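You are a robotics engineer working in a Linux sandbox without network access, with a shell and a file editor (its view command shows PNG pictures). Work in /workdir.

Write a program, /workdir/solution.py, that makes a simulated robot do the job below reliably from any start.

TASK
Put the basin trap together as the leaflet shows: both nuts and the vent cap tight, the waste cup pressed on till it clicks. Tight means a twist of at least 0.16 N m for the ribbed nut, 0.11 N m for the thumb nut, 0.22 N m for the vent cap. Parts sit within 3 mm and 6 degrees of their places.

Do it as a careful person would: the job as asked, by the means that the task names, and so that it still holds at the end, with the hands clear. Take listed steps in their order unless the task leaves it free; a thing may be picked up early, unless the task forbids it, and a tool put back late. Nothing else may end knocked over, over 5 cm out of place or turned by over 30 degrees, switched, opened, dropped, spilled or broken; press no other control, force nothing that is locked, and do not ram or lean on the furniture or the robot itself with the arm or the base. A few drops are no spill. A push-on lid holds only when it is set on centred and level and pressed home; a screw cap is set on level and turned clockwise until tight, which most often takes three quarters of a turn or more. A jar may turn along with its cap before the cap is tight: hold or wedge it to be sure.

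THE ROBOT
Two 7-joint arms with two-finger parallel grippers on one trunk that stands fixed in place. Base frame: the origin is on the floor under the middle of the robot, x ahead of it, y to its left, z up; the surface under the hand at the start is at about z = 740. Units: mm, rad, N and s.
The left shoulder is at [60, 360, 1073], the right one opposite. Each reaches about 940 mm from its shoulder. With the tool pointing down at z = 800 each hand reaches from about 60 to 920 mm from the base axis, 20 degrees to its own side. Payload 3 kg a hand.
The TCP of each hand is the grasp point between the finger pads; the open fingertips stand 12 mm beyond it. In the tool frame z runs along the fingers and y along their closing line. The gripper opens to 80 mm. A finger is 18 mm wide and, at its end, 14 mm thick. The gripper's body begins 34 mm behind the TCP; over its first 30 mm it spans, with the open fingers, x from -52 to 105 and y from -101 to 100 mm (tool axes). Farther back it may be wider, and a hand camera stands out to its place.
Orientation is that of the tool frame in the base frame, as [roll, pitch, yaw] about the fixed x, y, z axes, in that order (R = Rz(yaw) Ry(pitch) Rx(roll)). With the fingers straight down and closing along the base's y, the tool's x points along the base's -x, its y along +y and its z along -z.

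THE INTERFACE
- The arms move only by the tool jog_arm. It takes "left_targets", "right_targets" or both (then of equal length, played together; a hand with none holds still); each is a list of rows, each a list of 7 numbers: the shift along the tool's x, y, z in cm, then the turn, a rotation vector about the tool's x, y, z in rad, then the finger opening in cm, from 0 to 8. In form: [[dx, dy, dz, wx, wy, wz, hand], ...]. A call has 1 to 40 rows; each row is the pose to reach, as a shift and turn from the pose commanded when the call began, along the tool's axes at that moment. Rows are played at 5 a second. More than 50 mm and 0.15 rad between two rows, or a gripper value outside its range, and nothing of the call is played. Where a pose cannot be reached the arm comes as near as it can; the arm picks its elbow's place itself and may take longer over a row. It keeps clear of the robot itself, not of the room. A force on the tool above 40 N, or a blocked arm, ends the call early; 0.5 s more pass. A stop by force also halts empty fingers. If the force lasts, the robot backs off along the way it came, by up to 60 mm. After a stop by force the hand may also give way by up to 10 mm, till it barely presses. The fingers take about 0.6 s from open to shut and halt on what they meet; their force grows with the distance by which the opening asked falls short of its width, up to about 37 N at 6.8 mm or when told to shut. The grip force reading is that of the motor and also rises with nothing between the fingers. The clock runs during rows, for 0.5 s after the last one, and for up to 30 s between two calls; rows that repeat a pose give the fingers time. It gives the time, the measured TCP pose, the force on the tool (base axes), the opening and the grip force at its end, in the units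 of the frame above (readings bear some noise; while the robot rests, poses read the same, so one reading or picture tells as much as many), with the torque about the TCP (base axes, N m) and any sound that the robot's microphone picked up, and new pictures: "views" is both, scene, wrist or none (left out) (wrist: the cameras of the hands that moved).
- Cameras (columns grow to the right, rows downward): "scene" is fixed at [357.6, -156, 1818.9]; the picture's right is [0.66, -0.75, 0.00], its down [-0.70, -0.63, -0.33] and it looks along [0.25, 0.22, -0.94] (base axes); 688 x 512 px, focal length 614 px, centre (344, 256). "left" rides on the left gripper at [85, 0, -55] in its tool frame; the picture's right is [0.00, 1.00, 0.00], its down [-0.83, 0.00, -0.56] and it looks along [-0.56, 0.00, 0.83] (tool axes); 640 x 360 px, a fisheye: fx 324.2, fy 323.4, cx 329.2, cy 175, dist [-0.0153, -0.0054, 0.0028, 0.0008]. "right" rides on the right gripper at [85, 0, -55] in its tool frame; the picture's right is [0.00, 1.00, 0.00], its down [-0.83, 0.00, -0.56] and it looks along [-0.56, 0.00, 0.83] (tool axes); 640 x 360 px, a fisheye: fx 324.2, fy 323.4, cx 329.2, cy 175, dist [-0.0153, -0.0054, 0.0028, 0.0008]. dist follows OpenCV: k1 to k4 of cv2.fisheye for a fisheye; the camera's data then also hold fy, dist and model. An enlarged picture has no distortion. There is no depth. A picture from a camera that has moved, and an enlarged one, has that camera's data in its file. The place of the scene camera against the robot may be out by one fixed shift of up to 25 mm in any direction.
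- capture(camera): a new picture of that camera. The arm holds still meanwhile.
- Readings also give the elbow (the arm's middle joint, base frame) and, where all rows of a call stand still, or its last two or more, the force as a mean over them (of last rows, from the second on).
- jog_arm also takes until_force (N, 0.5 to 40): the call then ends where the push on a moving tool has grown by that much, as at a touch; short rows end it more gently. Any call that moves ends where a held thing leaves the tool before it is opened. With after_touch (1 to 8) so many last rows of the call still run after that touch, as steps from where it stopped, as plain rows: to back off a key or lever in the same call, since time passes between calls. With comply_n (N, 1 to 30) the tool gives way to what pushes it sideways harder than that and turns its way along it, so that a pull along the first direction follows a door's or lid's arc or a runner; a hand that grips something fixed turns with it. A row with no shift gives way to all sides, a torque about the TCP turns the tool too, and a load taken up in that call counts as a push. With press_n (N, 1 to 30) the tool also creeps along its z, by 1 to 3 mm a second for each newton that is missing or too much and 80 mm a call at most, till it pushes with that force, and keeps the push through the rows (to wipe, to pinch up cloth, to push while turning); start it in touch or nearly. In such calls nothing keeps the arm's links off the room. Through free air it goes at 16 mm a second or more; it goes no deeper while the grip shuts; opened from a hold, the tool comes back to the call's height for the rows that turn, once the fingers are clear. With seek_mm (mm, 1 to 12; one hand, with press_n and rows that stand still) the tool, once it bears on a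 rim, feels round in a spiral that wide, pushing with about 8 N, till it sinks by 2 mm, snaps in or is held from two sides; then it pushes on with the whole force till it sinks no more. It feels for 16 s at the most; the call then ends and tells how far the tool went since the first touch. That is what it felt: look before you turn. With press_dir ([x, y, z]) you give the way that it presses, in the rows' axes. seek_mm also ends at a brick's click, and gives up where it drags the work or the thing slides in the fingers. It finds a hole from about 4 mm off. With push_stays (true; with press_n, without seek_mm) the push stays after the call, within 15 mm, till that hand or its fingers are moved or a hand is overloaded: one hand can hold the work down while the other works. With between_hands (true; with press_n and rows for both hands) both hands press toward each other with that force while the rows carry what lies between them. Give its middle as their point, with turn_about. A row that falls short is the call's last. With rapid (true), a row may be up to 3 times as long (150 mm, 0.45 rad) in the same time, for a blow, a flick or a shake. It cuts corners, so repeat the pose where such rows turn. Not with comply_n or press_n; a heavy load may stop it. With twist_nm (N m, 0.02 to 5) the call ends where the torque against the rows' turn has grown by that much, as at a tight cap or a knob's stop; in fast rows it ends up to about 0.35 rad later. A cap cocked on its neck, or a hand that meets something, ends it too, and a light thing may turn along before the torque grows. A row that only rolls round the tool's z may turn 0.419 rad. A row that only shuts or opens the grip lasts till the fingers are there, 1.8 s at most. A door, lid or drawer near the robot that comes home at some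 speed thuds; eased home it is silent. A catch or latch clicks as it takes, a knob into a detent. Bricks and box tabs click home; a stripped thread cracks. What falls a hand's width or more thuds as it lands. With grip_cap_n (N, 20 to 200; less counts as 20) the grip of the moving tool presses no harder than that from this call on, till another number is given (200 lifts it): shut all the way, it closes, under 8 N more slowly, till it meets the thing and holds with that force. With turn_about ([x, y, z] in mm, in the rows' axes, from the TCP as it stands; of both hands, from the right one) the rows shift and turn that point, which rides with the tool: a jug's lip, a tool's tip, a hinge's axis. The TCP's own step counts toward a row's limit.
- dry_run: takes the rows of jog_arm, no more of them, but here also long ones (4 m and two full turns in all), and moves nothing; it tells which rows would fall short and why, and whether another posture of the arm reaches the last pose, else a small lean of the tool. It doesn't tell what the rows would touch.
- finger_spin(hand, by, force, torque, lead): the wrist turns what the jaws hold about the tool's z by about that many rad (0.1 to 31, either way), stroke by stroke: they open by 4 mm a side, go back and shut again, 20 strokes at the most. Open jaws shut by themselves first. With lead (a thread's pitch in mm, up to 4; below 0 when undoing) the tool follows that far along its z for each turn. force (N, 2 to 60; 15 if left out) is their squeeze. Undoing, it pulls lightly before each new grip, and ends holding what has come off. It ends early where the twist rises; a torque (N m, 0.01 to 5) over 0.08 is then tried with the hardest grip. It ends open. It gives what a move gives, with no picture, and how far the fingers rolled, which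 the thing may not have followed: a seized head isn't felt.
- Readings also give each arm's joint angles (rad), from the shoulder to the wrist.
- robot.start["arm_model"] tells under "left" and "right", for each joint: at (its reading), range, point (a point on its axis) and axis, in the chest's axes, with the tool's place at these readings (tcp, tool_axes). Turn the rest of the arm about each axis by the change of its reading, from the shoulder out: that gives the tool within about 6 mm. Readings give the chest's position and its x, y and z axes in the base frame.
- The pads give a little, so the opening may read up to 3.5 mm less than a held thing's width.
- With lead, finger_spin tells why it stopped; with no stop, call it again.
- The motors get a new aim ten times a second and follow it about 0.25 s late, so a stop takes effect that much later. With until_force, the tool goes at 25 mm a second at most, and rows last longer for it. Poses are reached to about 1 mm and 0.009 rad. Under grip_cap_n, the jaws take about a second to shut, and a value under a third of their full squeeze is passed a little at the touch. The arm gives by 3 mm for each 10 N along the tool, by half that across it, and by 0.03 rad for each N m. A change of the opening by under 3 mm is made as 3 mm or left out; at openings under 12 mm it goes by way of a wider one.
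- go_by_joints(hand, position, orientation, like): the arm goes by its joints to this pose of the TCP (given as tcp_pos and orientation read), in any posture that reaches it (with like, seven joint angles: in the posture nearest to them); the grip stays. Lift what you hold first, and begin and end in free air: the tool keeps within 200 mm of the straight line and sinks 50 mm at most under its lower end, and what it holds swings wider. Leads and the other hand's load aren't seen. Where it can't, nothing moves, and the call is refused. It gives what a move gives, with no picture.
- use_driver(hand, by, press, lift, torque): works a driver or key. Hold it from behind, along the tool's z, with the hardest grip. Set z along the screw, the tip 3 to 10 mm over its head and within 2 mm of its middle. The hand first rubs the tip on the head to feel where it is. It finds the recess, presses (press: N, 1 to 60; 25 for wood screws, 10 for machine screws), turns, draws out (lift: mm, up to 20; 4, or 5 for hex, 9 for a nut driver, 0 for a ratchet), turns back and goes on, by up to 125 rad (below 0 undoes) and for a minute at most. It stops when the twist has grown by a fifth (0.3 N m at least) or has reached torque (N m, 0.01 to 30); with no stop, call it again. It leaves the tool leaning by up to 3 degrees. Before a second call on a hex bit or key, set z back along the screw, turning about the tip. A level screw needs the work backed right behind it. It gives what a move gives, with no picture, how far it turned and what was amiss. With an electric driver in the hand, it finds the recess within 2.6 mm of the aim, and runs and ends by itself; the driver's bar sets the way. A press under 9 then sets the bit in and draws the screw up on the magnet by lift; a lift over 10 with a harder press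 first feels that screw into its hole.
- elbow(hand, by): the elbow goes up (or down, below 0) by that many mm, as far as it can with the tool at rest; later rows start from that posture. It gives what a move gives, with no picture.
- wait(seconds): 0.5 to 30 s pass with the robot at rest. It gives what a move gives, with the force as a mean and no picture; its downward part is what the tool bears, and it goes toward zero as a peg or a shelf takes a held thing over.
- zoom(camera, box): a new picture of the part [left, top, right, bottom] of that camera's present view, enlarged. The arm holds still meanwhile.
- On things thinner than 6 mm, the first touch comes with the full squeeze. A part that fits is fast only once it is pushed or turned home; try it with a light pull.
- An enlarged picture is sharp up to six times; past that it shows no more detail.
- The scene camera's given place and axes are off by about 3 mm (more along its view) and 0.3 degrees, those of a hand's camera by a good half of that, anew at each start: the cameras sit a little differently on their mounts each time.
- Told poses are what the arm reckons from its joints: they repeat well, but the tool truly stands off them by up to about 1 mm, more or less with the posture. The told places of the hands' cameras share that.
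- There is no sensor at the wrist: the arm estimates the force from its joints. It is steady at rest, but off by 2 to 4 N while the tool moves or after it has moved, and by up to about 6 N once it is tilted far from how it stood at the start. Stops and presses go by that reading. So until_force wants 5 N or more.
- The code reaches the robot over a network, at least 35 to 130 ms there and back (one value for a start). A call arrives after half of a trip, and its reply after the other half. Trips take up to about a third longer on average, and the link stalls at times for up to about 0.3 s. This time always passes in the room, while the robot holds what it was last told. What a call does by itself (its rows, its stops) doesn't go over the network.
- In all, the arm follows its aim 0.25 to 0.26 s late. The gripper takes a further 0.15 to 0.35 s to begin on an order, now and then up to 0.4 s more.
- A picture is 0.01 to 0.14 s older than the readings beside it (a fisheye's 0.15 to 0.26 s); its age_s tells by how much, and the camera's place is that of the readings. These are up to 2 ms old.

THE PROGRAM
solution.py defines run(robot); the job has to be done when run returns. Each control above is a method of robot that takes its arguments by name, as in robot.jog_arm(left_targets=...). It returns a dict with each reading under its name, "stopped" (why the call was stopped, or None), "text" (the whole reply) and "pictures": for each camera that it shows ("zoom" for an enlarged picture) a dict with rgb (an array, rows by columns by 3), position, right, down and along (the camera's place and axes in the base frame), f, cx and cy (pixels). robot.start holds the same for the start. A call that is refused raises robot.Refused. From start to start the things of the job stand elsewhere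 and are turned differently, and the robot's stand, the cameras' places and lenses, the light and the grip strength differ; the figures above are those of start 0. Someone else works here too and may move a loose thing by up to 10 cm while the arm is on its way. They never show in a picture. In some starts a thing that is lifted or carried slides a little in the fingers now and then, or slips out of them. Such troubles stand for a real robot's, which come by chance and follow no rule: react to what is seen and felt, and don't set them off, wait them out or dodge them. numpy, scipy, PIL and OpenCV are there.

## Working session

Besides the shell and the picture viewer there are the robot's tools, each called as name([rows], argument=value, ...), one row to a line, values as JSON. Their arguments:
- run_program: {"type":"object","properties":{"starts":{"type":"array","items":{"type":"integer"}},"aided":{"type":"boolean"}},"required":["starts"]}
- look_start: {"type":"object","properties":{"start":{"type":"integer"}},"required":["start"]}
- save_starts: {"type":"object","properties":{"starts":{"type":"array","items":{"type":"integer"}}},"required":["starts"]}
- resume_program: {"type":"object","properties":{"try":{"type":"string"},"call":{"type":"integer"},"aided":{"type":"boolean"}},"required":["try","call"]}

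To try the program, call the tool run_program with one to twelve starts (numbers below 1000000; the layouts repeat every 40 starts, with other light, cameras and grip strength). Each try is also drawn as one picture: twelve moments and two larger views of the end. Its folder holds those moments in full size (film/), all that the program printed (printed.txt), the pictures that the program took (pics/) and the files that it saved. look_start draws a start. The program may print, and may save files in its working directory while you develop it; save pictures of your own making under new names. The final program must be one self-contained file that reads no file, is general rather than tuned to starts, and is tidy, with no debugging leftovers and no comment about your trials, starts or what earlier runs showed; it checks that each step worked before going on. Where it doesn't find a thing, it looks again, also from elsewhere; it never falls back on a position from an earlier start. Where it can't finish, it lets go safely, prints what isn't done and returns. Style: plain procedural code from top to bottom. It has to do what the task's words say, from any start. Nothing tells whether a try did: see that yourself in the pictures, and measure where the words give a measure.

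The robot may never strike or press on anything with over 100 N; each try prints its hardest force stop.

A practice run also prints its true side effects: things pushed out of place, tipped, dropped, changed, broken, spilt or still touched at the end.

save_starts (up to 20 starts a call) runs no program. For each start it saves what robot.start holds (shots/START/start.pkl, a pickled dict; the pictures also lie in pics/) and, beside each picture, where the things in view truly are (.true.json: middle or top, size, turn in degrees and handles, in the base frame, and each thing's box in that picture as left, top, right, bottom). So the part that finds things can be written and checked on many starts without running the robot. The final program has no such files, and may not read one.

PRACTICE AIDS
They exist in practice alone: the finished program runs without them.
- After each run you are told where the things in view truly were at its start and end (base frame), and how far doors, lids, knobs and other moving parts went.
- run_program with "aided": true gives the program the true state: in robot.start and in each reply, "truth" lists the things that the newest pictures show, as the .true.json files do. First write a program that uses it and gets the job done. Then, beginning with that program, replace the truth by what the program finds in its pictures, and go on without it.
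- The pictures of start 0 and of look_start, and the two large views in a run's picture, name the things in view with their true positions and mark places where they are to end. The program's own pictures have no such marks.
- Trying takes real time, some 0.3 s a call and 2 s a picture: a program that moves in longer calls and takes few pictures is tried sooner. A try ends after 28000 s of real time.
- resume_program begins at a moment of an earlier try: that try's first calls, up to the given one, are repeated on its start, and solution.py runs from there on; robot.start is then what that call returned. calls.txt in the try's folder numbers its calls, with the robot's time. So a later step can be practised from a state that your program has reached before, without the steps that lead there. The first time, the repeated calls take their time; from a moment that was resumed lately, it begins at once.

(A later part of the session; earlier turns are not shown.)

```bash
cd /workdir; cat src/30_motion.py src/40_survey.py
```

```text
# ---------------------------------------------------------------- moving and looking

ARMS = {hand: {'bias': np.zeros(3), 'lens_shift': np.zeros(3), 'opening': 80.0, 'holds': None} for hand in ('left', 'right')}
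FIXTURES = {}  # trap, board and leaflet: (middle of the foot, yaw)
PARTS = {}  # the necks, and each part that has been seen and isn't held: (foot, axis)
LAST_SEEN = {}  # each part whose place is in doubt: where to look for it first
MOUNTED = []
PUSHED = []
CLICKS = []


class Trouble(Exception):
    """A step did not go as it should."""


def note(reply):
    """Keeps the readings of a reply."""
    for hand, arm in ARMS.items():
        if hand + '_tcp_pos' in reply:
            at = reply[hand + '_tcp_pos'] + arm['bias']
            if np.linalg.norm(at - arm.get('at', 0)) > 0.3:
                arm['aim'] = at
            arm['at'] = at
            arm['axes'] = Rotation.from_euler('xyz', reply[hand + '_orientation']).as_matrix()
            arm['width'] = reply[hand + '_width']
            arm['force'] = np.array(reply[hand + '_ft_force'], float)
            arm['joints'] = np.array(reply[hand + '_joint angles'], float)
    if 'snap' in str(reply.get('heard')) or 'click' in str(reply.get('heard')):
        CLICKS.append(reply['heard'])
    return reply


def read_start(robot):
    note(robot.start)
    for hand, arm in ARMS.items():
        lens = {key: value for key, value in robot.start['pictures'][hand].items() if key != 'rgb'}
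        for key in ('right', 'down', 'along'):
            lens[key] = lens[key] @ arm['axes']
        lens['position'] = (lens['position'] - arm['at']) @ arm['axes']
        model = {key: np.array(value, float) for key, value in robot.start['arm_model'][hand].items()}
        for key in ('point', 'axis', 'tcp', 'tool_axes'):
            model[key] = model[key] @ robot.start['chest axes']
        for key in ('point', 'tcp'):
            model[key] += robot.start['chest position']
        arm.update(model=model, shoulder=model['point'][0], lens=lens)


def tool_axes(yaw, lean=0.0):
    """Fingers down. At yaw 0 the camera is on the robot's side; a lean above 0 swings the fingertips away from it."""
    return turn(UP * yaw) @ np.diag([-1.0, 1.0, -1.0]) @ turn([0, -lean, 0])


def bearing(hand, at):
    """The direction in which points lie from the hand's shoulder."""
    offset = at - ARMS[hand]['shoulder']
    return np.arctan2(offset[..., 1], offset[..., 0])


def easy_yaw(hand, at):
    """The yaw of a tool over this point that has the wrist in the middle of its range."""
    model = ARMS[hand]['model']
    return bearing(hand, at) - model['axis'][6] @ model['tool_axes'][2] * model['range'][6].mean()


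def heading(hand, at, axes):
    """The tool's yaw, counted so that it runs on without a jump over the whole range of the wrist."""
    middle = easy_yaw(hand, at)
    return middle + (np.arctan2(-axes[..., 0, 1], axes[..., 1, 1]) - middle + np.pi) % (2 * np.pi) - np.pi


def poses_between(hand, start, end, step):
    """Tool poses along a straight line, so many mm apart at most. The wrist turns the way that is open to it."""
    yaw = heading(hand, *end) - heading(hand, *start)
    tip = Rotation.from_matrix(start[1].T @ turn(-UP * yaw) @ end[1]).as_rotvec()
    count = int(max(np.linalg.norm(end[0] - start[0]) / step, (abs(yaw) + np.linalg.norm(tip)) / 0.14)) + 1
    return [(start[0] + (end[0] - start[0]) * s, turn(UP * yaw * s) @ start[1] @ turn(tip * s))
            for s in np.arange(1, count + 1) / count]


def follow(robot, hand, poses, **options):
    """Takes the tool through these poses, one a row. Gives the reason if it was stopped on the way.

    Rows count from the pose last commanded (the aim), round which the measured one scatters."""
    arm = ARMS[hand]
    while poses:
        turned = np.cumsum([np.linalg.norm(a[1] - b[1]) for a, b in zip([(0, arm['axes'])] + poses, poses)])
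        count = min(np.searchsorted(turned, 4.0), 40)
        batch, poses = poses[:count], poses[count:]
        rows = [[*map(float, (at - arm['aim']) @ arm['axes'] / 10),
                 *map(float, Rotation.from_matrix(arm['axes'].T @ axes).as_rotvec()), arm['opening'] / 10] for at, axes in batch]
        reply = note(robot.jog_arm(**{hand + '_targets': rows}, **{key: value for key, value in options.items() if value}))
        if arm['holds'] and ('left the tool' in (reply['stopped'] or '') or arm['width'] < 0.4 * arm['holds']['width']):
            raise lost(hand)
        miss = arm['at'] - batch[-1][0]
        if reply['stopped'] or ('out of reach' in reply['text'] and np.linalg.norm(miss) > 4):
            return reply['stopped'] or 'out of reach'
        if np.linalg.norm(miss) < 2.5:
            arm['aim'] = batch[-1][0] + 0.35 * miss


def lost(hand):
    """Notes that a part has slipped out of a hand, and gives the trouble to raise."""
    arm = ARMS[hand]
    name, arm['holds'] = arm['holds']['name'], None
    LAST_SEEN[name] = arm['at']
    return Trouble(f'the {TITLE[name]} slipped out of the fingers')


def move(robot, hand, at=None, axes=None, opening=None, step=30.0, rest=0, **options):
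    """Moves the tool in a straight line by so many mm a row, then rests for some rows. Gives the reason of a stop."""
    arm = ARMS[hand]
    goal = arm['at'] if at is None else at, arm['axes'] if axes is None else axes
    if opening is not None:
        arm['opening'] = float(np.clip(opening, 0, 80))
    return follow(robot, hand, poses_between(hand, (arm['at'], arm['axes']), goal, step) + [goal] * rest, **options)


def load_pose(hand):
    """The foot and the axis of the part that a hand holds."""
    arm = ARMS[hand]
    return arm['at'] + arm['axes'] @ arm['holds']['foot'], arm['axes'] @ arm['holds']['axis']


def hand_camera(hand):
    """The data of a hand's camera where it is now."""
    arm = ARMS[hand]
    camera = dict(arm['lens'], position=arm['at'] + arm['axes'] @ (arm['lens']['position'] + arm['lens_shift']))
    for key in ('right', 'down', 'along'):
        camera[key] = arm['axes'] @ camera[key]
    return camera


def box_corners(x, y, z):
    return np.array([(a, b, c) for a in x for b in y for c in z], float)


def finger_mask(picture, at, axes, width):
    """What a hand's own fingers cover in its picture."""
    mask, gap = np.zeros(picture['rgb'].shape[:2], np.uint8), width / 2
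    pad = box_corners((-10.5, 10.5), (gap - 1.5, gap + 16), (-12, 12.5))
    shank = np.vstack([box_corners((-11, 11), (gap + 5, gap + 17), [-10]), box_corners((-12, 12), (gap + 14, gap + 29), [-36])])
    for side in (-1, 1):
        for corners in (pad, shank):
            paint_hull(mask, picture, at + (corners * [1, side, 1]) @ axes.T)
    return mask


def close_up(robot, hand, points, margin):
    """An enlarged picture of these points with so many mm round them; what stands before them is marked as hidden."""
    arm, camera = ARMS[hand], hand_camera(hand)
    pixels = project(camera, points)
    border = margin * camera['f'] / np.linalg.norm(points.mean(0) - camera['position'])
    low, high = np.maximum(pixels.min(0) - border, 0), np.minimum(pixels.max(0) + border, [640, 360])
    if (high - low).min() < 12:
        raise Trouble('the place is out of view')
    picture = dict(robot.zoom(camera=hand, box=[int(v) for v in (*low, *high)])['pictures']['zoom'])
    picture['position'] = picture['position'] + arm['axes'] @ arm['lens_shift'] + arm['bias']
    picture['hidden'] = finger_mask(picture, arm['at'], arm['axes'], arm['width'])
    if points[:, 2].min() < TABLE + 40 and not arm['holds']:
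        hide_fixtures(picture, points[:, 2].max() - TABLE)
    return picture


def stack_under(name, foot):
    """The neck and the mounted parts that share this part's place, each with the height of its foot over this one's."""
    return [(other, PARTS[other][0][2] - foot[2]) for other in ('inlet', 'vent', *MOUNTED)
            if other != name and np.linalg.norm((PARTS[other][0] - foot)[:2]) < 10]


def measure(robot, hand, name, foot, axis=UP, sideways=3.0, above=-12, **search):
    """The fit of a part or a neck to an enlarged picture."""
    holds = ARMS[hand]['holds']
    picture = close_up(robot, hand, hull_points(name, foot, axis, above), sideways + 3)
    if holds and holds['name'] != name:
        paint_hull(picture['hidden'], picture, hull_points(holds['name'], *load_pose(hand)))
    return fit_part(picture, name, foot, axis, sideways, above=above, stack=stack_under(name, foot), **search)


# ---------------------------------------------------------------- finding things in wide pictures

# log(green / red), log(green / blue) and log(green), each less that of the table top: middles, then spreads.
COLOURS = {
    'table': ((0, 0, -0.1), (0.09, 0.08, 0.45)),
    'white': ((-0.25, -0.18, 0.3), (0.06, 0.07, 0.45)),
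    'dark': ((-0.31, -0.08, -1.15), (0.11, 0.14, 0.42)),
    'wood': ((-0.47, 0.19, 0), (0.1, 0.13, 0.45)),
    'blue': ((-0.1, -0.58, -0.35), (0.16, 0.17, 0.4)),
    'red': ((-1.05, 0.08, -0.5), (0.22, 0.16, 0.4)),
    'green': ((0.3, 0.42, 0.0), (0.16, 0.15, 0.45)),
    'yellow': ((-0.43, 1.15, 0.1), (0.17, 0.36, 0.5)),
}
LOOKS = {'pipe': ('white', 'dark', 'blue'), 'washer': ('blue',), 'nut': ('white', 'dark'), 'ring': ('red',),
         'seat': ('green',), 'float': ('yellow',), 'cap': ('white', 'dark'), 'cup': ('white', 'dark', 'yellow'),
         'gasket': ('dark',), 'strainer': ('white', 'dark'), 'thumb': ('yellow',), 'cover': ('white', 'dark')}

# The things that stay on the table are told by patches seen from above: colour, height, x and y ranges, weight.
# Their x points away from the robot and their y to its left.
PATCHES = {
    'trap': [('wood', 12, (-50, 50), (-110, 110), 2), ('wood', 12, (-62, 62), (-122, 122), -1),
             ('white', 100, (-18, 18), (-125, 62), 2), ('white', 100, (-30, 30), (-137, 74), -1)],
    'board': [('wood', 11, (-30, 30), (-145, 145), 2), ('wood', 11, (-40, 40), (-155, 155), -1),
              ('table', 11, (-30, 30), (-145, 145), -2), ('table', 11, (-40, 40), (-155, 155), 1)],
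    'leaflet': [('table', 0, (-116, -96), (-210, 210), 1), ('table', 0, (-96, -76), (-210, 210), -1),
                ('white', 0, (-96, -76), (-210, 210), 0.5),
                ('table', 40, (-86, -46), (-230, 230), 1), ('table', 40, (-86, -46), (-210, 210), -1.5)],
}
# Their solid blocks: x, y and z ranges.
BLOCKS = {
    'trap': [((-50, 50), (-110, 110), (0, 12)), ((-33, 33), (-51, 51), (0, 59)), ((-20, 20), (25, 66), (0, 122)),
             ((-22, 22), (-132, -45), (76, 128)), ((-20, 20), (-66, -25), (0, 145))],
    'board': [((-30, 30), (-145, 145), (0, 17))],
    'leaflet': [((-96 + 0.5 * z, 97), (-210, 210), (z, z + 5)) for z in range(0, 265, 5)],
}
CELL = 3.0
GRID = np.stack(np.meshgrid(np.arange(240, 1200, CELL), np.arange(-760, 860, CELL), indexing='ij'), -1)
BARE = np.zeros(GRID.shape[:2], bool)  # where the table top has been seen


def placed(name, points):
    """Points of a fixture's own frame in the base frame."""
    middle, yaw = FIXTURES[name]
    return middle + np.asarray(points, float) @ turn(UP * yaw).T


def ground(point):
    """The height of what a part would lie on at this place."""
    for name in ('trap', 'board'):
        middle, yaw = FIXTURES[name]
        x, y, z = BLOCKS[name][0]
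        if (np.abs((point - middle) @ turn(UP * yaw))[:2] < [x[1], y[1]]).all():
            return TABLE + z[1]
    return TABLE


def tint_of(rgb):
    light = np.log(cv2.GaussianBlur(rgb.astype(np.float32), (0, 0), 0.6) + 10)
    return np.dstack([light[..., 1] - light[..., 0], light[..., 1] - light[..., 2], light[..., 1]])


def table_tint(rgb):
    """The tint that the green table top has in a wide picture."""
    tint = tint_of(rgb)
    greenish = (tint[..., 0] > 0.12) & (tint[..., 1] > 0.03)
    return np.median(tint[greenish] if greenish.any() else tint.reshape(-1, 3), 0)


def colour_maps(rgb, table):
    """For each colour, how likely each pixel is to be of it."""
    tint = tint_of(rgb) - table
    near = {colour: (1 + (((tint - np.float32(middle)) / np.float32(spread)) ** 2).sum(2) / 6) ** -5
            for colour, (middle, spread) in COLOURS.items()}
    total = sum(near.values()) + 1e-5
    return {colour: m / total for colour, m in near.items()}


def colour_share(picture, table, name, fit):
    """How much of what a close picture should show of a part has the part's colour."""
    frame = swing(UP, fit.axis)
    points = SKIN[name].reshape(-1, 3)[::3]
    points = points[in_sight(points, (picture['position'] - fit.foot) @ frame, [(name, 0), *stack_under(name, fit.foot)])]
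    small = cv2.resize(picture['rgb'], None, fx=0.25, fy=0.25, interpolation=cv2.INTER_AREA)
    colours = colour_maps(small, table)
    u, v = np.clip(project(picture, fit.foot + points @ frame.T) / 4, 0, np.array(small.shape[1::-1]) - 1).astype(int).T
    shown = picture['hidden'][4 * v, 4 * u] == 0
    return sum(colours[colour][v, u] for colour in LOOKS[name]) @ shown / (shown.sum() + 1)


def as_view(picture, hand_at, hand_axes, width):
    """A hand's wide picture with its colour maps; what the hand itself covers is marked as hidden."""
    view = dict(picture, colours=colour_maps(picture['rgb'], table_tint(picture['rgb'])))
    view['hidden'] = cv2.dilate(finger_mask(view, hand_at, hand_axes, width), np.ones((9, 9), np.uint8))
    view['hidden'][-36:] = 1
    view['hidden'][:, :16] = 1
    view['hidden'][:, -16:] = 1
    return view


def from_above(views, colours, z):
    """How much of these colours the views show, on the whole, at each cell of the level z."""
    points = np.dstack([GRID, np.full(GRID.shape[:2], z)])
    total, count = 0, 0.05
    for view in views:
        levels = view.setdefault('levels', {})
        if z not in levels:
            pixels = project(view, points).astype(np.float32)
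            steep = unit(view['position'] - points)[..., 2].astype(np.float32)
            levels[z] = pixels, steep ** 4 * cv2.remap(1 - view['hidden'], pixels, None, cv2.INTER_NEAREST)
        pixels, weight = levels[z]
        total = total + weight * cv2.remap(sum(view['colours'][c] for c in colours), pixels, None, cv2.INTER_LINEAR)
        count = count + weight
    return total / count


def find_fixture(views, name, allowed):
    """The foot's middle, the yaw and the fit (0 to 1) of the place among the allowed cells that suits a fixture best."""
    patches = PATCHES[name]
    maps = {(colour, z): from_above(views, [colour], TABLE + z) for colour, z, *_ in patches}
    reach = np.arange(-84, 85) * CELL
    x, y = np.meshgrid(reach, reach, indexing='ij')
    best = -1, None, None
    for yaw in np.radians(np.arange(-40, 41, 2)):
        u, v = x * np.cos(yaw) + y * np.sin(yaw), y * np.cos(yaw) - x * np.sin(yaw)
        kernels = {key: np.zeros(x.shape, np.float32) for key in maps}
        for colour, z, (u0, u1), (v0, v1), weight in patches:
            inside = np.minimum(np.minimum(u - u0, u1 - u), np.minimum(v - v0, v1 - v))
            kernels[colour, z] += weight * np.clip(inside / CELL + 0.5, 0, 1)
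        score = sum(cv2.filter2D(maps[key], -1, kernels[key], borderType=cv2.BORDER_CONSTANT) for key in maps)
        score = np.where(allowed, score / sum(np.maximum(k, 0).sum() for k in kernels.values()), -1)
        if score.max() > best[0]:
            best = float(score.max()), np.r_[GRID.reshape(-1, 2)[score.argmax()], TABLE], yaw
    return best[1], best[2], best[0]


def hide_fixtures(view, above=0.0):
    """Marks as hidden what the trap's body, the parts on it and the leaflet cover in a view, from this height upward."""
    for name in MOUNTED:
        paint_hull(view['hidden'], view, hull_points(name, *PARTS[name]))
    for name, blocks in (('trap', BLOCKS['trap'][1:]), ('leaflet', BLOCKS['leaflet'])):
        for x, y, (low, high) in blocks:
            cuts = np.linspace(*y, 7)
            for piece in zip(cuts, cuts[1:]) if high > above else ():
                paint_hull(view['hidden'], view, placed(name, box_corners(x, piece, (max(low, above), high))))
    view['levels'] = {}


def outline_fit(views, name, foot, axis):
    """Shifts a part over the table to where its outline best bounds its colour in all views. Gives the foot and the fit."""
    rings = foot + SKIN[name] @ swing(UP, axis).T
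    middle = middle_of(name, foot, axis)
    shifts = np.array([(x, y, 0) for x in range(-14, 15) for y in range(-14, 15)], float)
    total, count = np.zeros(len(shifts)), 0.15
    for view in views:
        pixels = project(view, rings)
        low, high = pixels.min((0, 1)).astype(int) - 4, pixels.max((0, 1)).astype(int) + 6
        if (low < -20).any() or (high > [660, 380]).any():
            continue
        shape = np.zeros((high - low)[::-1], np.uint8)
        cv2.polylines(shape, np.round((pixels - low) * 16).astype(np.int32), True, 1, shift=4)
        shape = cv2.morphologyEx(shape, cv2.MORPH_CLOSE, np.ones((2, 2), np.uint8), anchor=(0, 0))
        inner = (shape - 0.2 * cv2.erode(shape, np.ones((7, 7), np.uint8))).astype(np.float32)
        outer = (cv2.dilate(shape, np.ones((7, 7), np.uint8)) - shape).astype(np.float32)
        size, centre = tuple(int(n) for n in high - low + 60), tuple(float(c) for c in (low + high - 1) / 2)
        seen = cv2.getRectSubPix(1 - view['hidden'].astype(np.float32), size, centre)
        seen[:max(0, 30 - low[1])] = 0
        colour = seen * cv2.getRectSubPix(sum(view['colours'][c] for c in LOOKS[name]), size, centre)
        sums = [cv2.matchTemplate(m, band / band.sum(), cv2.TM_CCORR) for band in (inner, outer) for m in (colour, seen)]
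        u, v = np.clip(project(view, middle + shifts) - project(view, middle) + 30.5, 0, 60).astype(int).T
        inside, inside_seen, outside, outside_seen = (s[v, u] for s in sums)
        weight = (inside_seen * outside_seen) * unit(view['position'] - middle)[2] ** 2
        total += weight * (inside / (inside_seen + 0.01) - outside / (outside_seen + 0.01))
        count = count + weight
    best = np.argmax(total / count)
    return foot + shifts[best], float((total / count)[best])


def likely_places(views, name):
    """Places on the table where a spot of the part's colour and size stands out."""
    r = np.hypot(*np.mgrid[-16:17, -16:17]) * CELL
    spot = (r <= RADIUS[name]) & (r >= (BORE[name] if name in RINGS else 0))
    halo = (r <= RADIUS[name] + 15) & ~spot
    spots = cv2.filter2D(from_above(views, LOOKS[name], TABLE + 18), -1, spot / spot.sum() - halo / halo.sum())
    on_table = cv2.GaussianBlur(from_above(views, ('table', 'wood'), TABLE), (0, 0), 35 / CELL) > 0.25
    peaks = np.flatnonzero((spots == cv2.dilate(spots, np.ones((11, 11), np.uint8))) & (spots > 0.08) & on_table)
    places = [GRID.reshape(-1, 2)[k] for k in peaks[np.argsort(-spots.ravel()[peaks])][:14]]
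    return [np.r_[place, ground(np.r_[place, 0])] for place in places]


def find_parts(views, names):
    """Shares the spots in the views out among these parts. Gives foot, axis and fit of each part that gets one."""
    places, found = [], {}
    for row, name in enumerate(names):
        for place in likely_places(views, name):
            foot, fit = outline_fit(views, name, place, UP)
            column = next((k for k, other in enumerate(places) if np.linalg.norm((other - foot)[:2]) < 19), len(places))
            if name in PARTS and fit > 0.3 and np.linalg.norm(PARTS[name][0] - foot) < 12:
                fit += 0.15
            if fit > 0.3 and fit > found.get((row, column), (0, 0, 0))[2]:
                found[row, column] = foot, UP, fit
                places += [foot] * (column == len(places))
    fits = np.zeros((len(names), len(places)))
    for key, (foot, axis, fit) in found.items():
        fits[key] = fit
    return {names[key[0]]: found[key] for key in zip(*linear_sum_assignment(-fits ** 2)) if key in found}


def likely_poses(views, name):
    """For each spot of the views that may be this part, standing or fallen, its poses there; the likeliest come first."""
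    axes = [leaning(tilt, towards) for tilt in set(RESTS[name][:45 if name in RINGS else None])
            for towards in (np.radians(np.arange(0, 360, 30)) if np.sin(tilt) > 0.1 else [0])]
    others = [middle_of(other, *PARTS[other]) for other in STEPS if other in PARTS and other not in LAST_SEEN]
    spots = []
    for place in likely_places(views, name):
        if all(np.linalg.norm((place - other)[:2]) > 19 for other in others):
            poses = []
            for axis in axes:
                foot, fit = outline_fit(views, name, laid(name, place, axis), axis)
                foot, fit = outline_fit(views, name, foot, axis) if fit > 0.2 else (foot, fit)
                if all(np.linalg.norm((middle_of(name, foot, axis) - other)[:2]) > 19 for other in others):
                    poses.append((foot, axis, fit))
            spots.append(sorted(poses, key=lambda pose: -pose[2]))
    return sorted((poses for poses in spots if poses and poses[0][2] > 0.25), key=lambda poses: -poses[0][2])
```

```bash
cd /workdir; cat src/50_reach.py src/60_look.py src/65_search.py
```

```text
# ---------------------------------------------------------------- reach and clearance

def chain(hand, joints):
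    """For rows of joint angles: the points and the directions of the joints' axes, and the tool's place and axes."""
    model = ARMS[hand]['model']
    spin, shift = np.tile(np.eye(3), (len(joints), 1, 1)), np.zeros((len(joints), 3))
    points, directions = [], []
    for k in range(7):
        points.append(spin @ model['point'][k] + shift)
        directions.append(spin @ model['axis'][k])
        spin = turn(directions[k] * (joints[:, k] - model['at'][k])[:, None]) @ spin
        shift = points[k] - spin @ model['point'][k]
    return np.stack(points, 1), np.stack(directions, 1), spin @ model['tcp'] + shift, spin @ model['tool_axes'].T


def solve_joints(hand, ats, axes, joints):
    """Joint angles for tool poses, sought from the given ones, and how far each set stays from the joints' ends."""
    low, high = ARMS[hand]['model']['range'].T
    for damping in np.geomspace(100, 3, 30):
        points, directions, at, frames = chain(hand, joints)
        miss = np.c_[ats - at, 300 * Rotation.from_matrix(axes @ frames.transpose(0, 2, 1)).as_rotvec()]
        rates = np.concatenate([np.cross(directions, at[:, None] - points), 300 * directions], 2)
        step = rates @ np.linalg.solve(rates.transpose(0, 2, 1) @ rates + damping ** 2 * np.eye(6), miss[..., None])
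        joints = np.clip(joints + np.clip(step[..., 0], -0.4, 0.4), low, high)
    leeway = np.minimum(joints - low, high - joints).min(1)
    return joints, np.where(np.linalg.norm(miss, axis=1) < 0.5, leeway, -1)


def box_skin(x, y, z, step):
    """Points on the faces of a box."""
    sides = [np.linspace(a, b, int(np.ceil((b - a) / step)) + 1) for a, b in (x, y, z)]
    grid = np.stack(np.meshgrid(*sides), -1).reshape(-1, 3)
    return grid[((grid == grid.min(0)) | (grid == grid.max(0))).any(1)]


# The gripper's body, its camera and the last two links in the tool frame, and the lower half of a ball.
HAND = np.vstack([*[box_skin((-x, x), (-101, 101), (z, z), 11) for x, z in zip(np.linspace(21, 30, 6), np.linspace(-33, -100, 6))],
                  box_skin((-52, -26), (-17, 17), (-90, -49), 12), box_skin((26, 76), (-14, 14), (-95, -60), 14),
                  [88, 0, -57] + box_skin((-13, 13), (-13, 13), (-13, 13), 9) @ turn([0, 0.59, 0]),
                  box_skin((-33, 33), (44, 92), (-157, -106), 16), box_skin((-12, 12), (-101, -44), (-150, -106), 16),
                  *[circle(45 if z > -160 else 49, z, 24) for z in range(-106, -300, -24)]])
BALL = np.vstack([circle(np.sin(a), -np.cos(a), int(3 + 22 * np.sin(a))) for a in np.arange(0.1, 1.6, 0.28)])
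# The forearm as balls: how far back from the wrist, how far toward the robot's middle, and the radius.
FOREARM = np.array([(0, -5, 58), (0, 40, 56), (0, 80, 56), (50, 85, 46), (95, 80, 40), (140, 70, 40), (190, 50, 46),
                    (240, 20, 58), (290, 0, 62), (340, 0, 64), (390, 0, 70)])
# The angle of the elbow at which the arm is longest.
STRAIGHT = 0.48


def tool_points(opening, holds=None):
    """Points all over the hand, its fingers and what they hold, in the tool frame."""
    gap = opening / 2
    finger = np.vstack([box_skin((-9, 9), (gap, gap + 15), (-12, 12), 5), box_skin((-11, 11), (gap + 5, gap + 28), (-34, -22), 8)])
    load = [hull_points(holds['name'], holds['foot'], holds['axis'])] if holds else []
    return np.vstack([HAND, finger, finger * [1, -1, 1], *load])


def arm_points(hand, joints, tool):
    """Points all over the tool and under the forearm, for rows of joint angles."""
    points, directions, at, axes = chain(hand, joints)
    sign = np.sign(ARMS[hand]['shoulder'][1])
    middles = points[:, 4:5] + sign * FOREARM[:, :2] @ (directions[:, 4:6] * [[1], [-1]])
    balls = middles[:, :, None] + FOREARM[:, 2, None, None] * BALL
    return np.concatenate([at[:, None] + tool @ axes.transpose(0, 2, 1), balls.reshape(len(joints), -1, 3)], 1)


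def within_reach(hand, ats, axes):
    """Places of the tool, drawn in where the arm would be fully stretched, and how many mm it is short of that."""
    model = ARMS[hand]['model']
    shoulder, elbow, wrist = model['point'][[0, 3, 5]]
    offset, pointing = model['tool_axes'] @ (model['tcp'] - wrist), axes[..., 2]
    line = ats - offset[2] * pointing - shoulder
    line -= np.hypot(*offset[:2]) * unit(line - pointing * (line * pointing).sum(-1, keepdims=True))
    spare = np.linalg.norm(elbow - shoulder) + np.linalg.norm(wrist - elbow) - np.linalg.norm(line, axis=-1)
    return ats + unit(line * [1, 1, 0]) * 1.1 * np.minimum(spare - 3, 0)[..., None], spare


def elbow_up(hand, ats, axes):
    """The arm's usual posture for tool poses, and how far it stays from the joints' ends."""
    model = ARMS[hand]['model']
    roll = model['axis'][6] @ model['tool_axes'][2]
    seeds = np.tile([0, 0.5, 0, 1.7, 0, 0.94, 0], (len(ats), 1))
    seeds[:, 0] = bearing(hand, ats) * model['axis'][0][2]
    seeds[:, 6] = (bearing(hand, ats) - heading(hand, ats, axes)) * roll
    return solve_joints(hand, within_reach(hand, ats, axes)[0], axes, seeds)


def cells_of(points):
    """The rows and columns of the grid that lie under these points."""
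    cells = np.clip(np.round((points[..., :2] - GRID[0, 0]) / CELL), 0, np.array(GRID.shape[:2]) - 1).astype(np.int32)
    return cells[..., 0], cells[..., 1]


def heights(parts, skip=()):
    """The height of the fixtures and of these parts at each cell."""
    solids = [placed(name, box_corners(*block)) for name in FIXTURES if name not in skip for block in BLOCKS[name]]
    for name, (foot, axis) in parts.items():
        rims = hull_points(name, foot, axis).reshape(-1, 20, 3)
        solids += [] if name in skip else list(np.concatenate([rims, np.roll(rims, 1, 0)], 1))
    field = np.full(GRID.shape[:2], TABLE, np.float32)
    for points in sorted(solids, key=lambda solid: solid[:, 2].max()):
        cv2.fillConvexPoly(field, cv2.convexHull(np.stack(cells_of(points)[::-1], 1)), float(points[:, 2].max()))
    return field


def widened(field, margin):
    size = 2 * round(margin / CELL) + 1
    return cv2.dilate(field, cv2.getStructuringElement(cv2.MORPH_ELLIPSE, (size, size)))


def room(points, field, floor):
    """How many mm, up to 21, each set of points keeps from all that stands out of the floor; -1 if it meets something."""
    cells, kept = cells_of(points), np.full(len(points), -1.0)
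    for margin in (0, 3, 6, 9, 15, 21):
        tops = widened(field, margin)[cells]
        kept[(points[..., 2] >= np.where(tops > floor + 0.5, tops + min(margin, 9), floor)).all(1)] = margin
    return kept


def ease(hand, ats, axes, tool, field, floor, least_spare=4.0):
    """How well the arm stands at each of these tool poses; below 0 it can't, or it comes too near something."""
    (joints, leeway), spare = elbow_up(hand, ats, axes), within_reach(hand, ats, axes)[1]
    kept = room(arm_points(hand, joints, tool), field, floor)
    twist = np.abs(heading(hand, ats, axes) - easy_yaw(hand, ats))
    merit = 10 + np.sqrt(np.clip(kept, 0, 15)) * 2 + np.sqrt(np.clip(spare, 0, 64)) - 0.4 * twist ** 2
    return np.where((kept >= 3) & (spare > least_spare) & (leeway > 0.03) & (twist < 2.55), merit, -1)


Pose = namedtuple('Pose', 'hand at axes ease')


def easiest(poses):
    """The easiest of these poses; None if the arm can take none of them."""
    return max((pose for pose in poses if pose.ease >= 0), key=lambda pose: pose.ease, default=None)


def poses_over(hand, at, tool, field, floor, least_spare, aside=0.0):
    """The choices of holding the tool straight down at a place, or so far from it along the tool's y, all round."""
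    frames = np.array([tool_axes(easy_yaw(hand, at) + yaw) for yaw in np.linspace(-2.2, 2.2, 23)])
    ats = at + aside * frames[..., 1]
    return [Pose(hand, *choice) for choice in zip(ats, frames, ease(hand, ats, frames, tool, field, floor, least_spare))]


def resting_pose(hand):
    shoulder = ARMS[hand]['shoulder']
    return shoulder + [290, 70 * np.sign(shoulder[1]), 50], tool_axes(0)


def go_by_joints(robot, hand, at, axes, joints):
    """Takes a hand to a pose in the posture nearest to these joint angles, if the robot finds a way. Tells whether it did."""
    position, orientation = at - ARMS[hand]['bias'], Rotation.from_matrix(axes).as_euler('xyz')
    try:
        note(robot.go_by_joints(hand=hand, position=position.tolist(), orientation=orientation.tolist(), like=joints.tolist()))
    except robot.Refused:
        return False
    return True


def raise_elbow(robot, hand):
    """The elbow drifts sideways as the wrist turns. This brings it back up, where it is clear of the room."""
    joints = ARMS[hand]['joints']
    shoulder, elbow, wrist = chain(hand, joints[None])[0][0, [0, 3, 5]]
    drift = angle_between(unit(np.cross(wrist - shoulder, elbow - shoulder)), unit(np.cross(wrist - shoulder, UP)))
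    if drift > 0.3 and joints[3] > STRAIGHT:
        note(robot.elbow(hand=hand, by=200))


def bend_elbow(robot, hand):
    """An arm that is stretched past straight doesn't find back by itself. This bends it and draws the hand in a little."""
    arm = ARMS[hand]
    if arm['joints'][3] < STRAIGHT:
        at, seed = arm['at'] + 25 * unit(arm['shoulder'] - arm['at']) + UP * 10, arm['joints'].copy()
        seed[3] = 2 * STRAIGHT
        go_by_joints(robot, hand, at, arm['axes'], solve_joints(hand, at[None], arm['axes'][None], seed[None])[0][0])


def park(robot, hand):
    """Takes a hand up and to its own side, with the arm in its usual posture."""
    at, axes = resting_pose(hand)
    joints = elbow_up(hand, at[None], axes[None])[0][0]
    if np.linalg.norm(ARMS[hand]['at'] - at) > 70:
        pass_over(robot, hand, at, axes)
        if np.abs(ARMS[hand]['joints'] - joints).max() > 0.25:
            go_by_joints(robot, hand, at, axes, joints)


def travel(robot, hand, at, axes, opening=None):
    """Takes a hand to a pose, with the other one out of the way."""
    for other in ARMS:
        if other != hand and 'steadies' not in ARMS[other]:
            park(robot, other)
    pass_over(robot, hand, at, axes, opening)


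def pass_over(robot, hand, at, axes, opening=None):
    """Takes a hand to a pose, or as near as it reaches, along a path that rises over whatever stands between.

    A part is carried no higher than need be."""
    arm = ARMS[hand]
    poses = [(arm['at'], arm['axes'])] + poses_between(hand, (arm['at'], arm['axes']), (at, axes), 25)
    ats, frames = (np.array(column) for column in zip(*poses))
    if arm['holds']:
        ats[1:-1, 2] = ats[:, 2].min()
    tool = np.vstack([tool_points(width, arm['holds']) for width in {arm['width'], opening or arm['width']}])
    points = arm_points(hand, elbow_up(hand, ats, frames)[0], tool)
    levels = ats[:, 2] + np.maximum(widened(heights(PARTS), 27)[cells_of(points)] + 15 - points[..., 2], 0).max(1)
    index = np.arange(len(levels))
    levels = (levels - 36 * np.maximum(np.abs(index[:, None] - index) - 1, 0)).max(1)
    ats[:, 2] = np.minimum(np.maximum.accumulate(levels), np.maximum.accumulate(levels[::-1])[::-1])
    path = list(zip(within_reach(hand, ats, frames)[0], frames))
    at = within_reach(hand, at, axes)[0]
    stopped = ats[0, 2] > arm['at'][2] + 2 and move(robot, hand, *path[0])
    arm['opening'] = arm['opening'] if opening is None else opening
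    path = [(arm['at'], arm['axes']), *path[1:]]
    rows = [pose for start, end in zip(path, path[1:]) for pose in poses_between(hand, start, end, 45)] + path[-1:]
    stopped = stopped or follow(robot, hand, rows + poses_between(hand, path[-1], (at, axes), 15) + [(at, axes)] * 3)
    if stopped:
        bend_elbow(robot, hand)
        raise Trouble(f'the {hand} hand did not get through: {stopped}')
    raise_elbow(robot, hand)


# ---------------------------------------------------------------- looking over the table

def look_at(robot, spots):
    """Wide views of these spots of the table, each by the hand on its side."""
    views = []
    for x, y in sorted(spots, key=lambda spot: (spot[1] < 0, spot)):
        hand = 'right' if y < 0 else 'left'
        arm = ARMS[hand]
        offset = np.array([max(x - 50, 340), np.clip(y, -560, 600)]) - arm['shoulder'][:2]
        at = np.r_[arm['shoulder'][:2] + offset * min(1, 700 / np.linalg.norm(offset)), 1100]
        travel(robot, hand, at, tool_axes(0, np.arctan2(x - at[0] + 60, 450) - 0.59), 80)
        picture = robot.capture(camera=hand)['pictures'][hand]
        arm.setdefault('table tint', table_tint(picture['rgb']))
        picture = dict(picture, position=picture['position'] + arm['axes'] @ arm['lens_shift'] + arm['bias'])
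        views.append(as_view(picture, arm['at'], arm['axes'], arm['width']))
    return views


def table_spots(rows, columns):
    """Spots of the table, given from the trap."""
    middle = FIXTURES['trap'][0]
    return [(middle[0] + x, middle[1] + y) for x in rows for y in columns]


def note_parts(views):
    """Brings the places of the loose parts up to date with what these views show. Those that have moved are in doubt."""
    for view in views:
        hide_fixtures(view)
    shown = from_above(views, COLOURS, TABLE) > 0.85
    names = [name for name in STEPS if name not in MOUNTED and (name not in PARTS or shown[cells_of(PARTS[name][0])])]
    found = find_parts(views, names)
    for name in names:
        if name in PARTS and (name not in found or np.linalg.norm(found[name][0] - PARTS[name][0]) > 12):
            LAST_SEEN[name] = (found.get(name) or PARTS[name])[0]
        if name in found and (name in LAST_SEEN or name not in PARTS):
            PARTS[name] = found[name][:2]


def survey(robot):
    """Finds the trap, the board, the leaflet and the parts."""
    views = []
    for spots in ([(x, y) for x in (550, 770) for y in (-170, 170)], [(x, y) for x in (430, 660, 900) for y in (-330, 0, 330)]):
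        views += look_at(robot, spots)
        middle, yaw, fit = find_fixture(views, 'trap', True)
        if fit > 0.35:
            break
    else:
        raise Trouble('the trap is not to be seen')
    FIXTURES['trap'] = middle, yaw
    distance = np.linalg.norm(GRID - middle[:2], axis=-1)
    for rows, columns in (((-90, 130), (-400, 450)), ((-170, 40, 250), (-300, 0, 300, 560))):
        views += look_at(robot, table_spots(rows, columns))
        FIXTURES['trap'] = find_fixture(views, 'trap', distance < 40)[:2]
        FIXTURES['board'] = find_fixture(views, 'board', distance > 150)[:2]
        FIXTURES['leaflet'] = find_fixture(views, 'leaflet', (GRID[..., 0] > middle[0] + 120) & (distance < 550))[:2]
        note_parts(views)
        LAST_SEEN.clear()
        if all(name in PARTS for name in STEPS):
            break
    BARE[:] = from_above(views, ['table'], TABLE) > 0.6
    for name in STEPS:
        if name not in PARTS:
            LAST_SEEN[name] = middle
    PARTS['inlet'], PARTS['vent'] = ((rim, UP) for rim in placed('trap', [(0, 45, 125), (0, -45, 145)]))


def calibrate(robot, hand):
    """Finds how a hand's camera sits on its mount, by looking at one thing from three sides."""
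    arm = ARMS[hand]
    for name in sorted(PARTS, key=lambda name: (name in STEPS, np.linalg.norm(PARTS[name][0] - arm['shoulder']))):
        foot = PARTS[name][0]
        at = foot + UP * (HEIGHT[name] + 55)
        frames = np.array([tool_axes(easy_yaw(hand, at) + yaw) for yaw in (1.7, 0, -1.7)])
        if name in RINGS or ease(hand, np.tile(at, (3, 1)), frames, tool_points(80), heights(PARTS), TABLE).min() < 0:
            continue
        sights = []
        for axes in frames:
            travel(robot, hand, at, axes, 80)
            sights.append((arm['axes'], measure(robot, hand, name, foot, sideways=9, depth=7, above=-10)))
        rows = np.vstack([np.c_[np.eye(2), -axes[:2, :2]] for axes, fit in sights])
        seen = np.array([fit.foot for axes, fit in sights])
        answer = np.linalg.lstsq(rows, seen[:, :2].ravel(), rcond=None)[0]
        if min(fit.share for axes, fit in sights) > 0.7 and np.abs(rows @ answer - seen[:, :2].ravel()).max() < 0.7:
            arm['lens_shift'] = np.r_[answer[2:], seen[:, 2].mean() - foot[2]]
            return
    raise Trouble(f'the {hand} camera could not be set right')


def viewpoints(name, foot, axis=UP):
    """The easiest pose of each hand over a place from which it sees a part there, the easier one first."""
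    at, field = middle_of(name, foot, axis), heights(PARTS)
    at[2] = max(hull_points(name, foot, axis)[:, 2].max() + 45, widened(field, 30)[cells_of(at)] - 15)
    poses = [easiest(poses_over(hand, at, tool_points(80), field, TABLE, -20)) for hand in ARMS]
    return {pose.hand: pose for pose in sorted(filter(None, poses), key=lambda pose: -pose.ease)}


def measure_necks(robot):
    """Measures the necks with each hand that gets over them, and makes the hands agree on where they are."""
    measured = []
    for hand, arm in ARMS.items():
        for neck in sorted(('inlet', 'vent'), key=lambda neck: neck not in measured):
            pose = viewpoints(neck, PARTS[neck][0]).get(hand)
            if not pose or (neck in measured and arm['bias'].any()):
                continue
            travel(robot, hand, pose.at, pose.axes, 80)
            fit = measure(robot, hand, neck, PARTS[neck][0], sideways=9, depth=2)
            if fit.share < 0.7:
                raise Trouble(f'the {TITLE[neck]} is not where it seemed to be')
            off = (fit.foot - PARTS[neck][0]) * [1, 1, 0]
            if neck in measured:
                arm.update(bias=-off, at=arm['at'] - off, aim=arm['aim'] - off)
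            else:
                PARTS[neck] = PARTS[neck][0] + off, UP
                measured.append(neck)
    if len(measured) < 2:
        raise Trouble('the trap is out of reach')
    middle, across = (PARTS['inlet'][0] + PARTS['vent'][0]) / 2, PARTS['inlet'][0] - PARTS['vent'][0]
    FIXTURES['trap'] = np.r_[middle[:2], TABLE], np.arctan2(-across[0], across[1])


# ---------------------------------------------------------------- looking for a part that has gone astray

def forget(name):
    """Notes that a part isn't where it was thought to be, and gives the trouble to raise."""
    foot, axis = PARTS.pop(name)
    LAST_SEEN[name] = middle_of(name, foot, axis)
    return Trouble(f'the {TITLE[name]} is not where it should be')


def examine(robot, hand, name, guesses):
    """The fit that a close picture bears out best, starting from these guesses at a part's foot and axis; None if none."""
    picture = close_up(robot, hand, np.vstack([hull_points(name, *guess) for guess in guesses]), 12)
    fits = [fit_part(picture, name, foot, axis, 8, 5, tilt, -99, stack_under(name, foot))
            for foot, axis in guesses for tilt in ((0, 0.3) if level(axis) else (0.3,))]
    for fit in sorted(fits, key=lambda fit: -fit.support):
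        if (fit.share > 0.72 and hull_points(name, fit.foot, fit.axis)[:, 2].min() > TABLE - 5
                and colour_share(picture, ARMS[hand]['table tint'], name, fit) > 0.35):
            return fit


def found(name, fit):
    foot, axis = fit.foot, fit.axis
    if name in RINGS and axis[2] < 0:
        foot, axis = foot + axis * HEIGHT[name], -axis
    PARTS[name] = foot, axis
    LAST_SEEN.pop(name)


def find_on_neck(robot, name):
    """Looks for a part on its neck, from where it belongs up to where it may have caught."""
    step = STEPS[name]
    rim = PARTS[step.neck][0]
    guesses = [(rim + UP * z, UP) for z in np.arange(step.home, max(step.set_on, step.home) + 12, 8)]
    if name in RINGS:
        for towards in np.radians(np.arange(0, 360, 45)):
            axis = leaning(0.45, towards)
            guesses.append((rim + UP * (step.set_on - 5) + 2 * axis * [1, 1, 0], axis))
    for pose in viewpoints(name, rim + UP * step.set_on).values():
        travel(robot, pose.hand, pose.at, pose.axes, 80)
        fit = examine(robot, pose.hand, name, guesses)
        if fit:
            return fit


def best_view(name, foot, axis):
    """The pose from which a hand sees most of a loose part, from as near as may be; None if no hand gets over it."""
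    points, field, poses = hull_points(name, foot, axis), heights(PARTS), []
    for hand, arm in ARMS.items():
        for rise in (45, 85, 125, 165):
            at = np.r_[middle_of(name, foot, axis)[:2], points[:, 2].max() + rise]
            for pose in (pose for pose in poses_over(hand, at, tool_points(80), field, TABLE, -20) if pose.ease >= 0):
                eye = pose.at + pose.axes @ arm['lens']['position']
                rays = points + (eye - points) * np.linspace(0.08, 0.8, 20)[:, None, None]
                share = (rays[..., 2] > field[cells_of(rays)]).all(0).mean()
                poses.append(pose._replace(ease=pose.ease + 30 * share + (165 - rise) / 10))
    return easiest(poses)


def find_on_table(robot, name, spots):
    """Looks for a part, standing or fallen, in wide views of these spots, and then closely where it seems to be."""
    views = look_at(robot, spots)
    note_parts(views)
    PARTS.pop(name, None)
    for poses in likely_poses(views, name)[:3]:
        guesses = [(foot, axis) for k, (foot, axis, fit) in enumerate(poses) if k < 3 or level(axis)]
        guesses += [(foot + axis * HEIGHT[name], -axis) for foot, axis in guesses if not level(axis)]
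        pose = best_view(name, *guesses[0])
        if pose:
            travel(robot, pose.hand, pose.at, pose.axes, 80)
            fit = examine(robot, pose.hand, name, guesses)
            if fit:
                middle = middle_of(name, fit.foot, fit.axis)
                rests = laid(name, np.r_[middle[:2], ground(middle)], fit.axis)
                return fit._replace(foot=rests) if abs(rests[2] - fit.foot[2]) < 3 else fit


def search(robot, name):
    """Looks for a part where it was last seen, then all over the table, each time from other places."""
    x, y = place = LAST_SEEN[name][:2]
    shift = np.random.default_rng().uniform(-70, 70, 2)
    PARTS.pop(name, None)
    at_neck = np.linalg.norm(place - PARTS[STEPS[name].neck][0][:2]) < 60 and all(n in MOUNTED for n in steps_before(name))
    fit = (at_neck and find_on_neck(robot, name)
           or find_on_table(robot, name, [(x - 70, y - 70), (x - 70, y + 70), (x + 110, y)])
           or find_on_table(robot, name, table_spots(shift[0] + [-120, 110], shift[1] + [-500, -170, 170, 500])))
    if not fit:
        raise Trouble(f'the {TITLE[name]} is not to be seen')
    found(name, fit)
```

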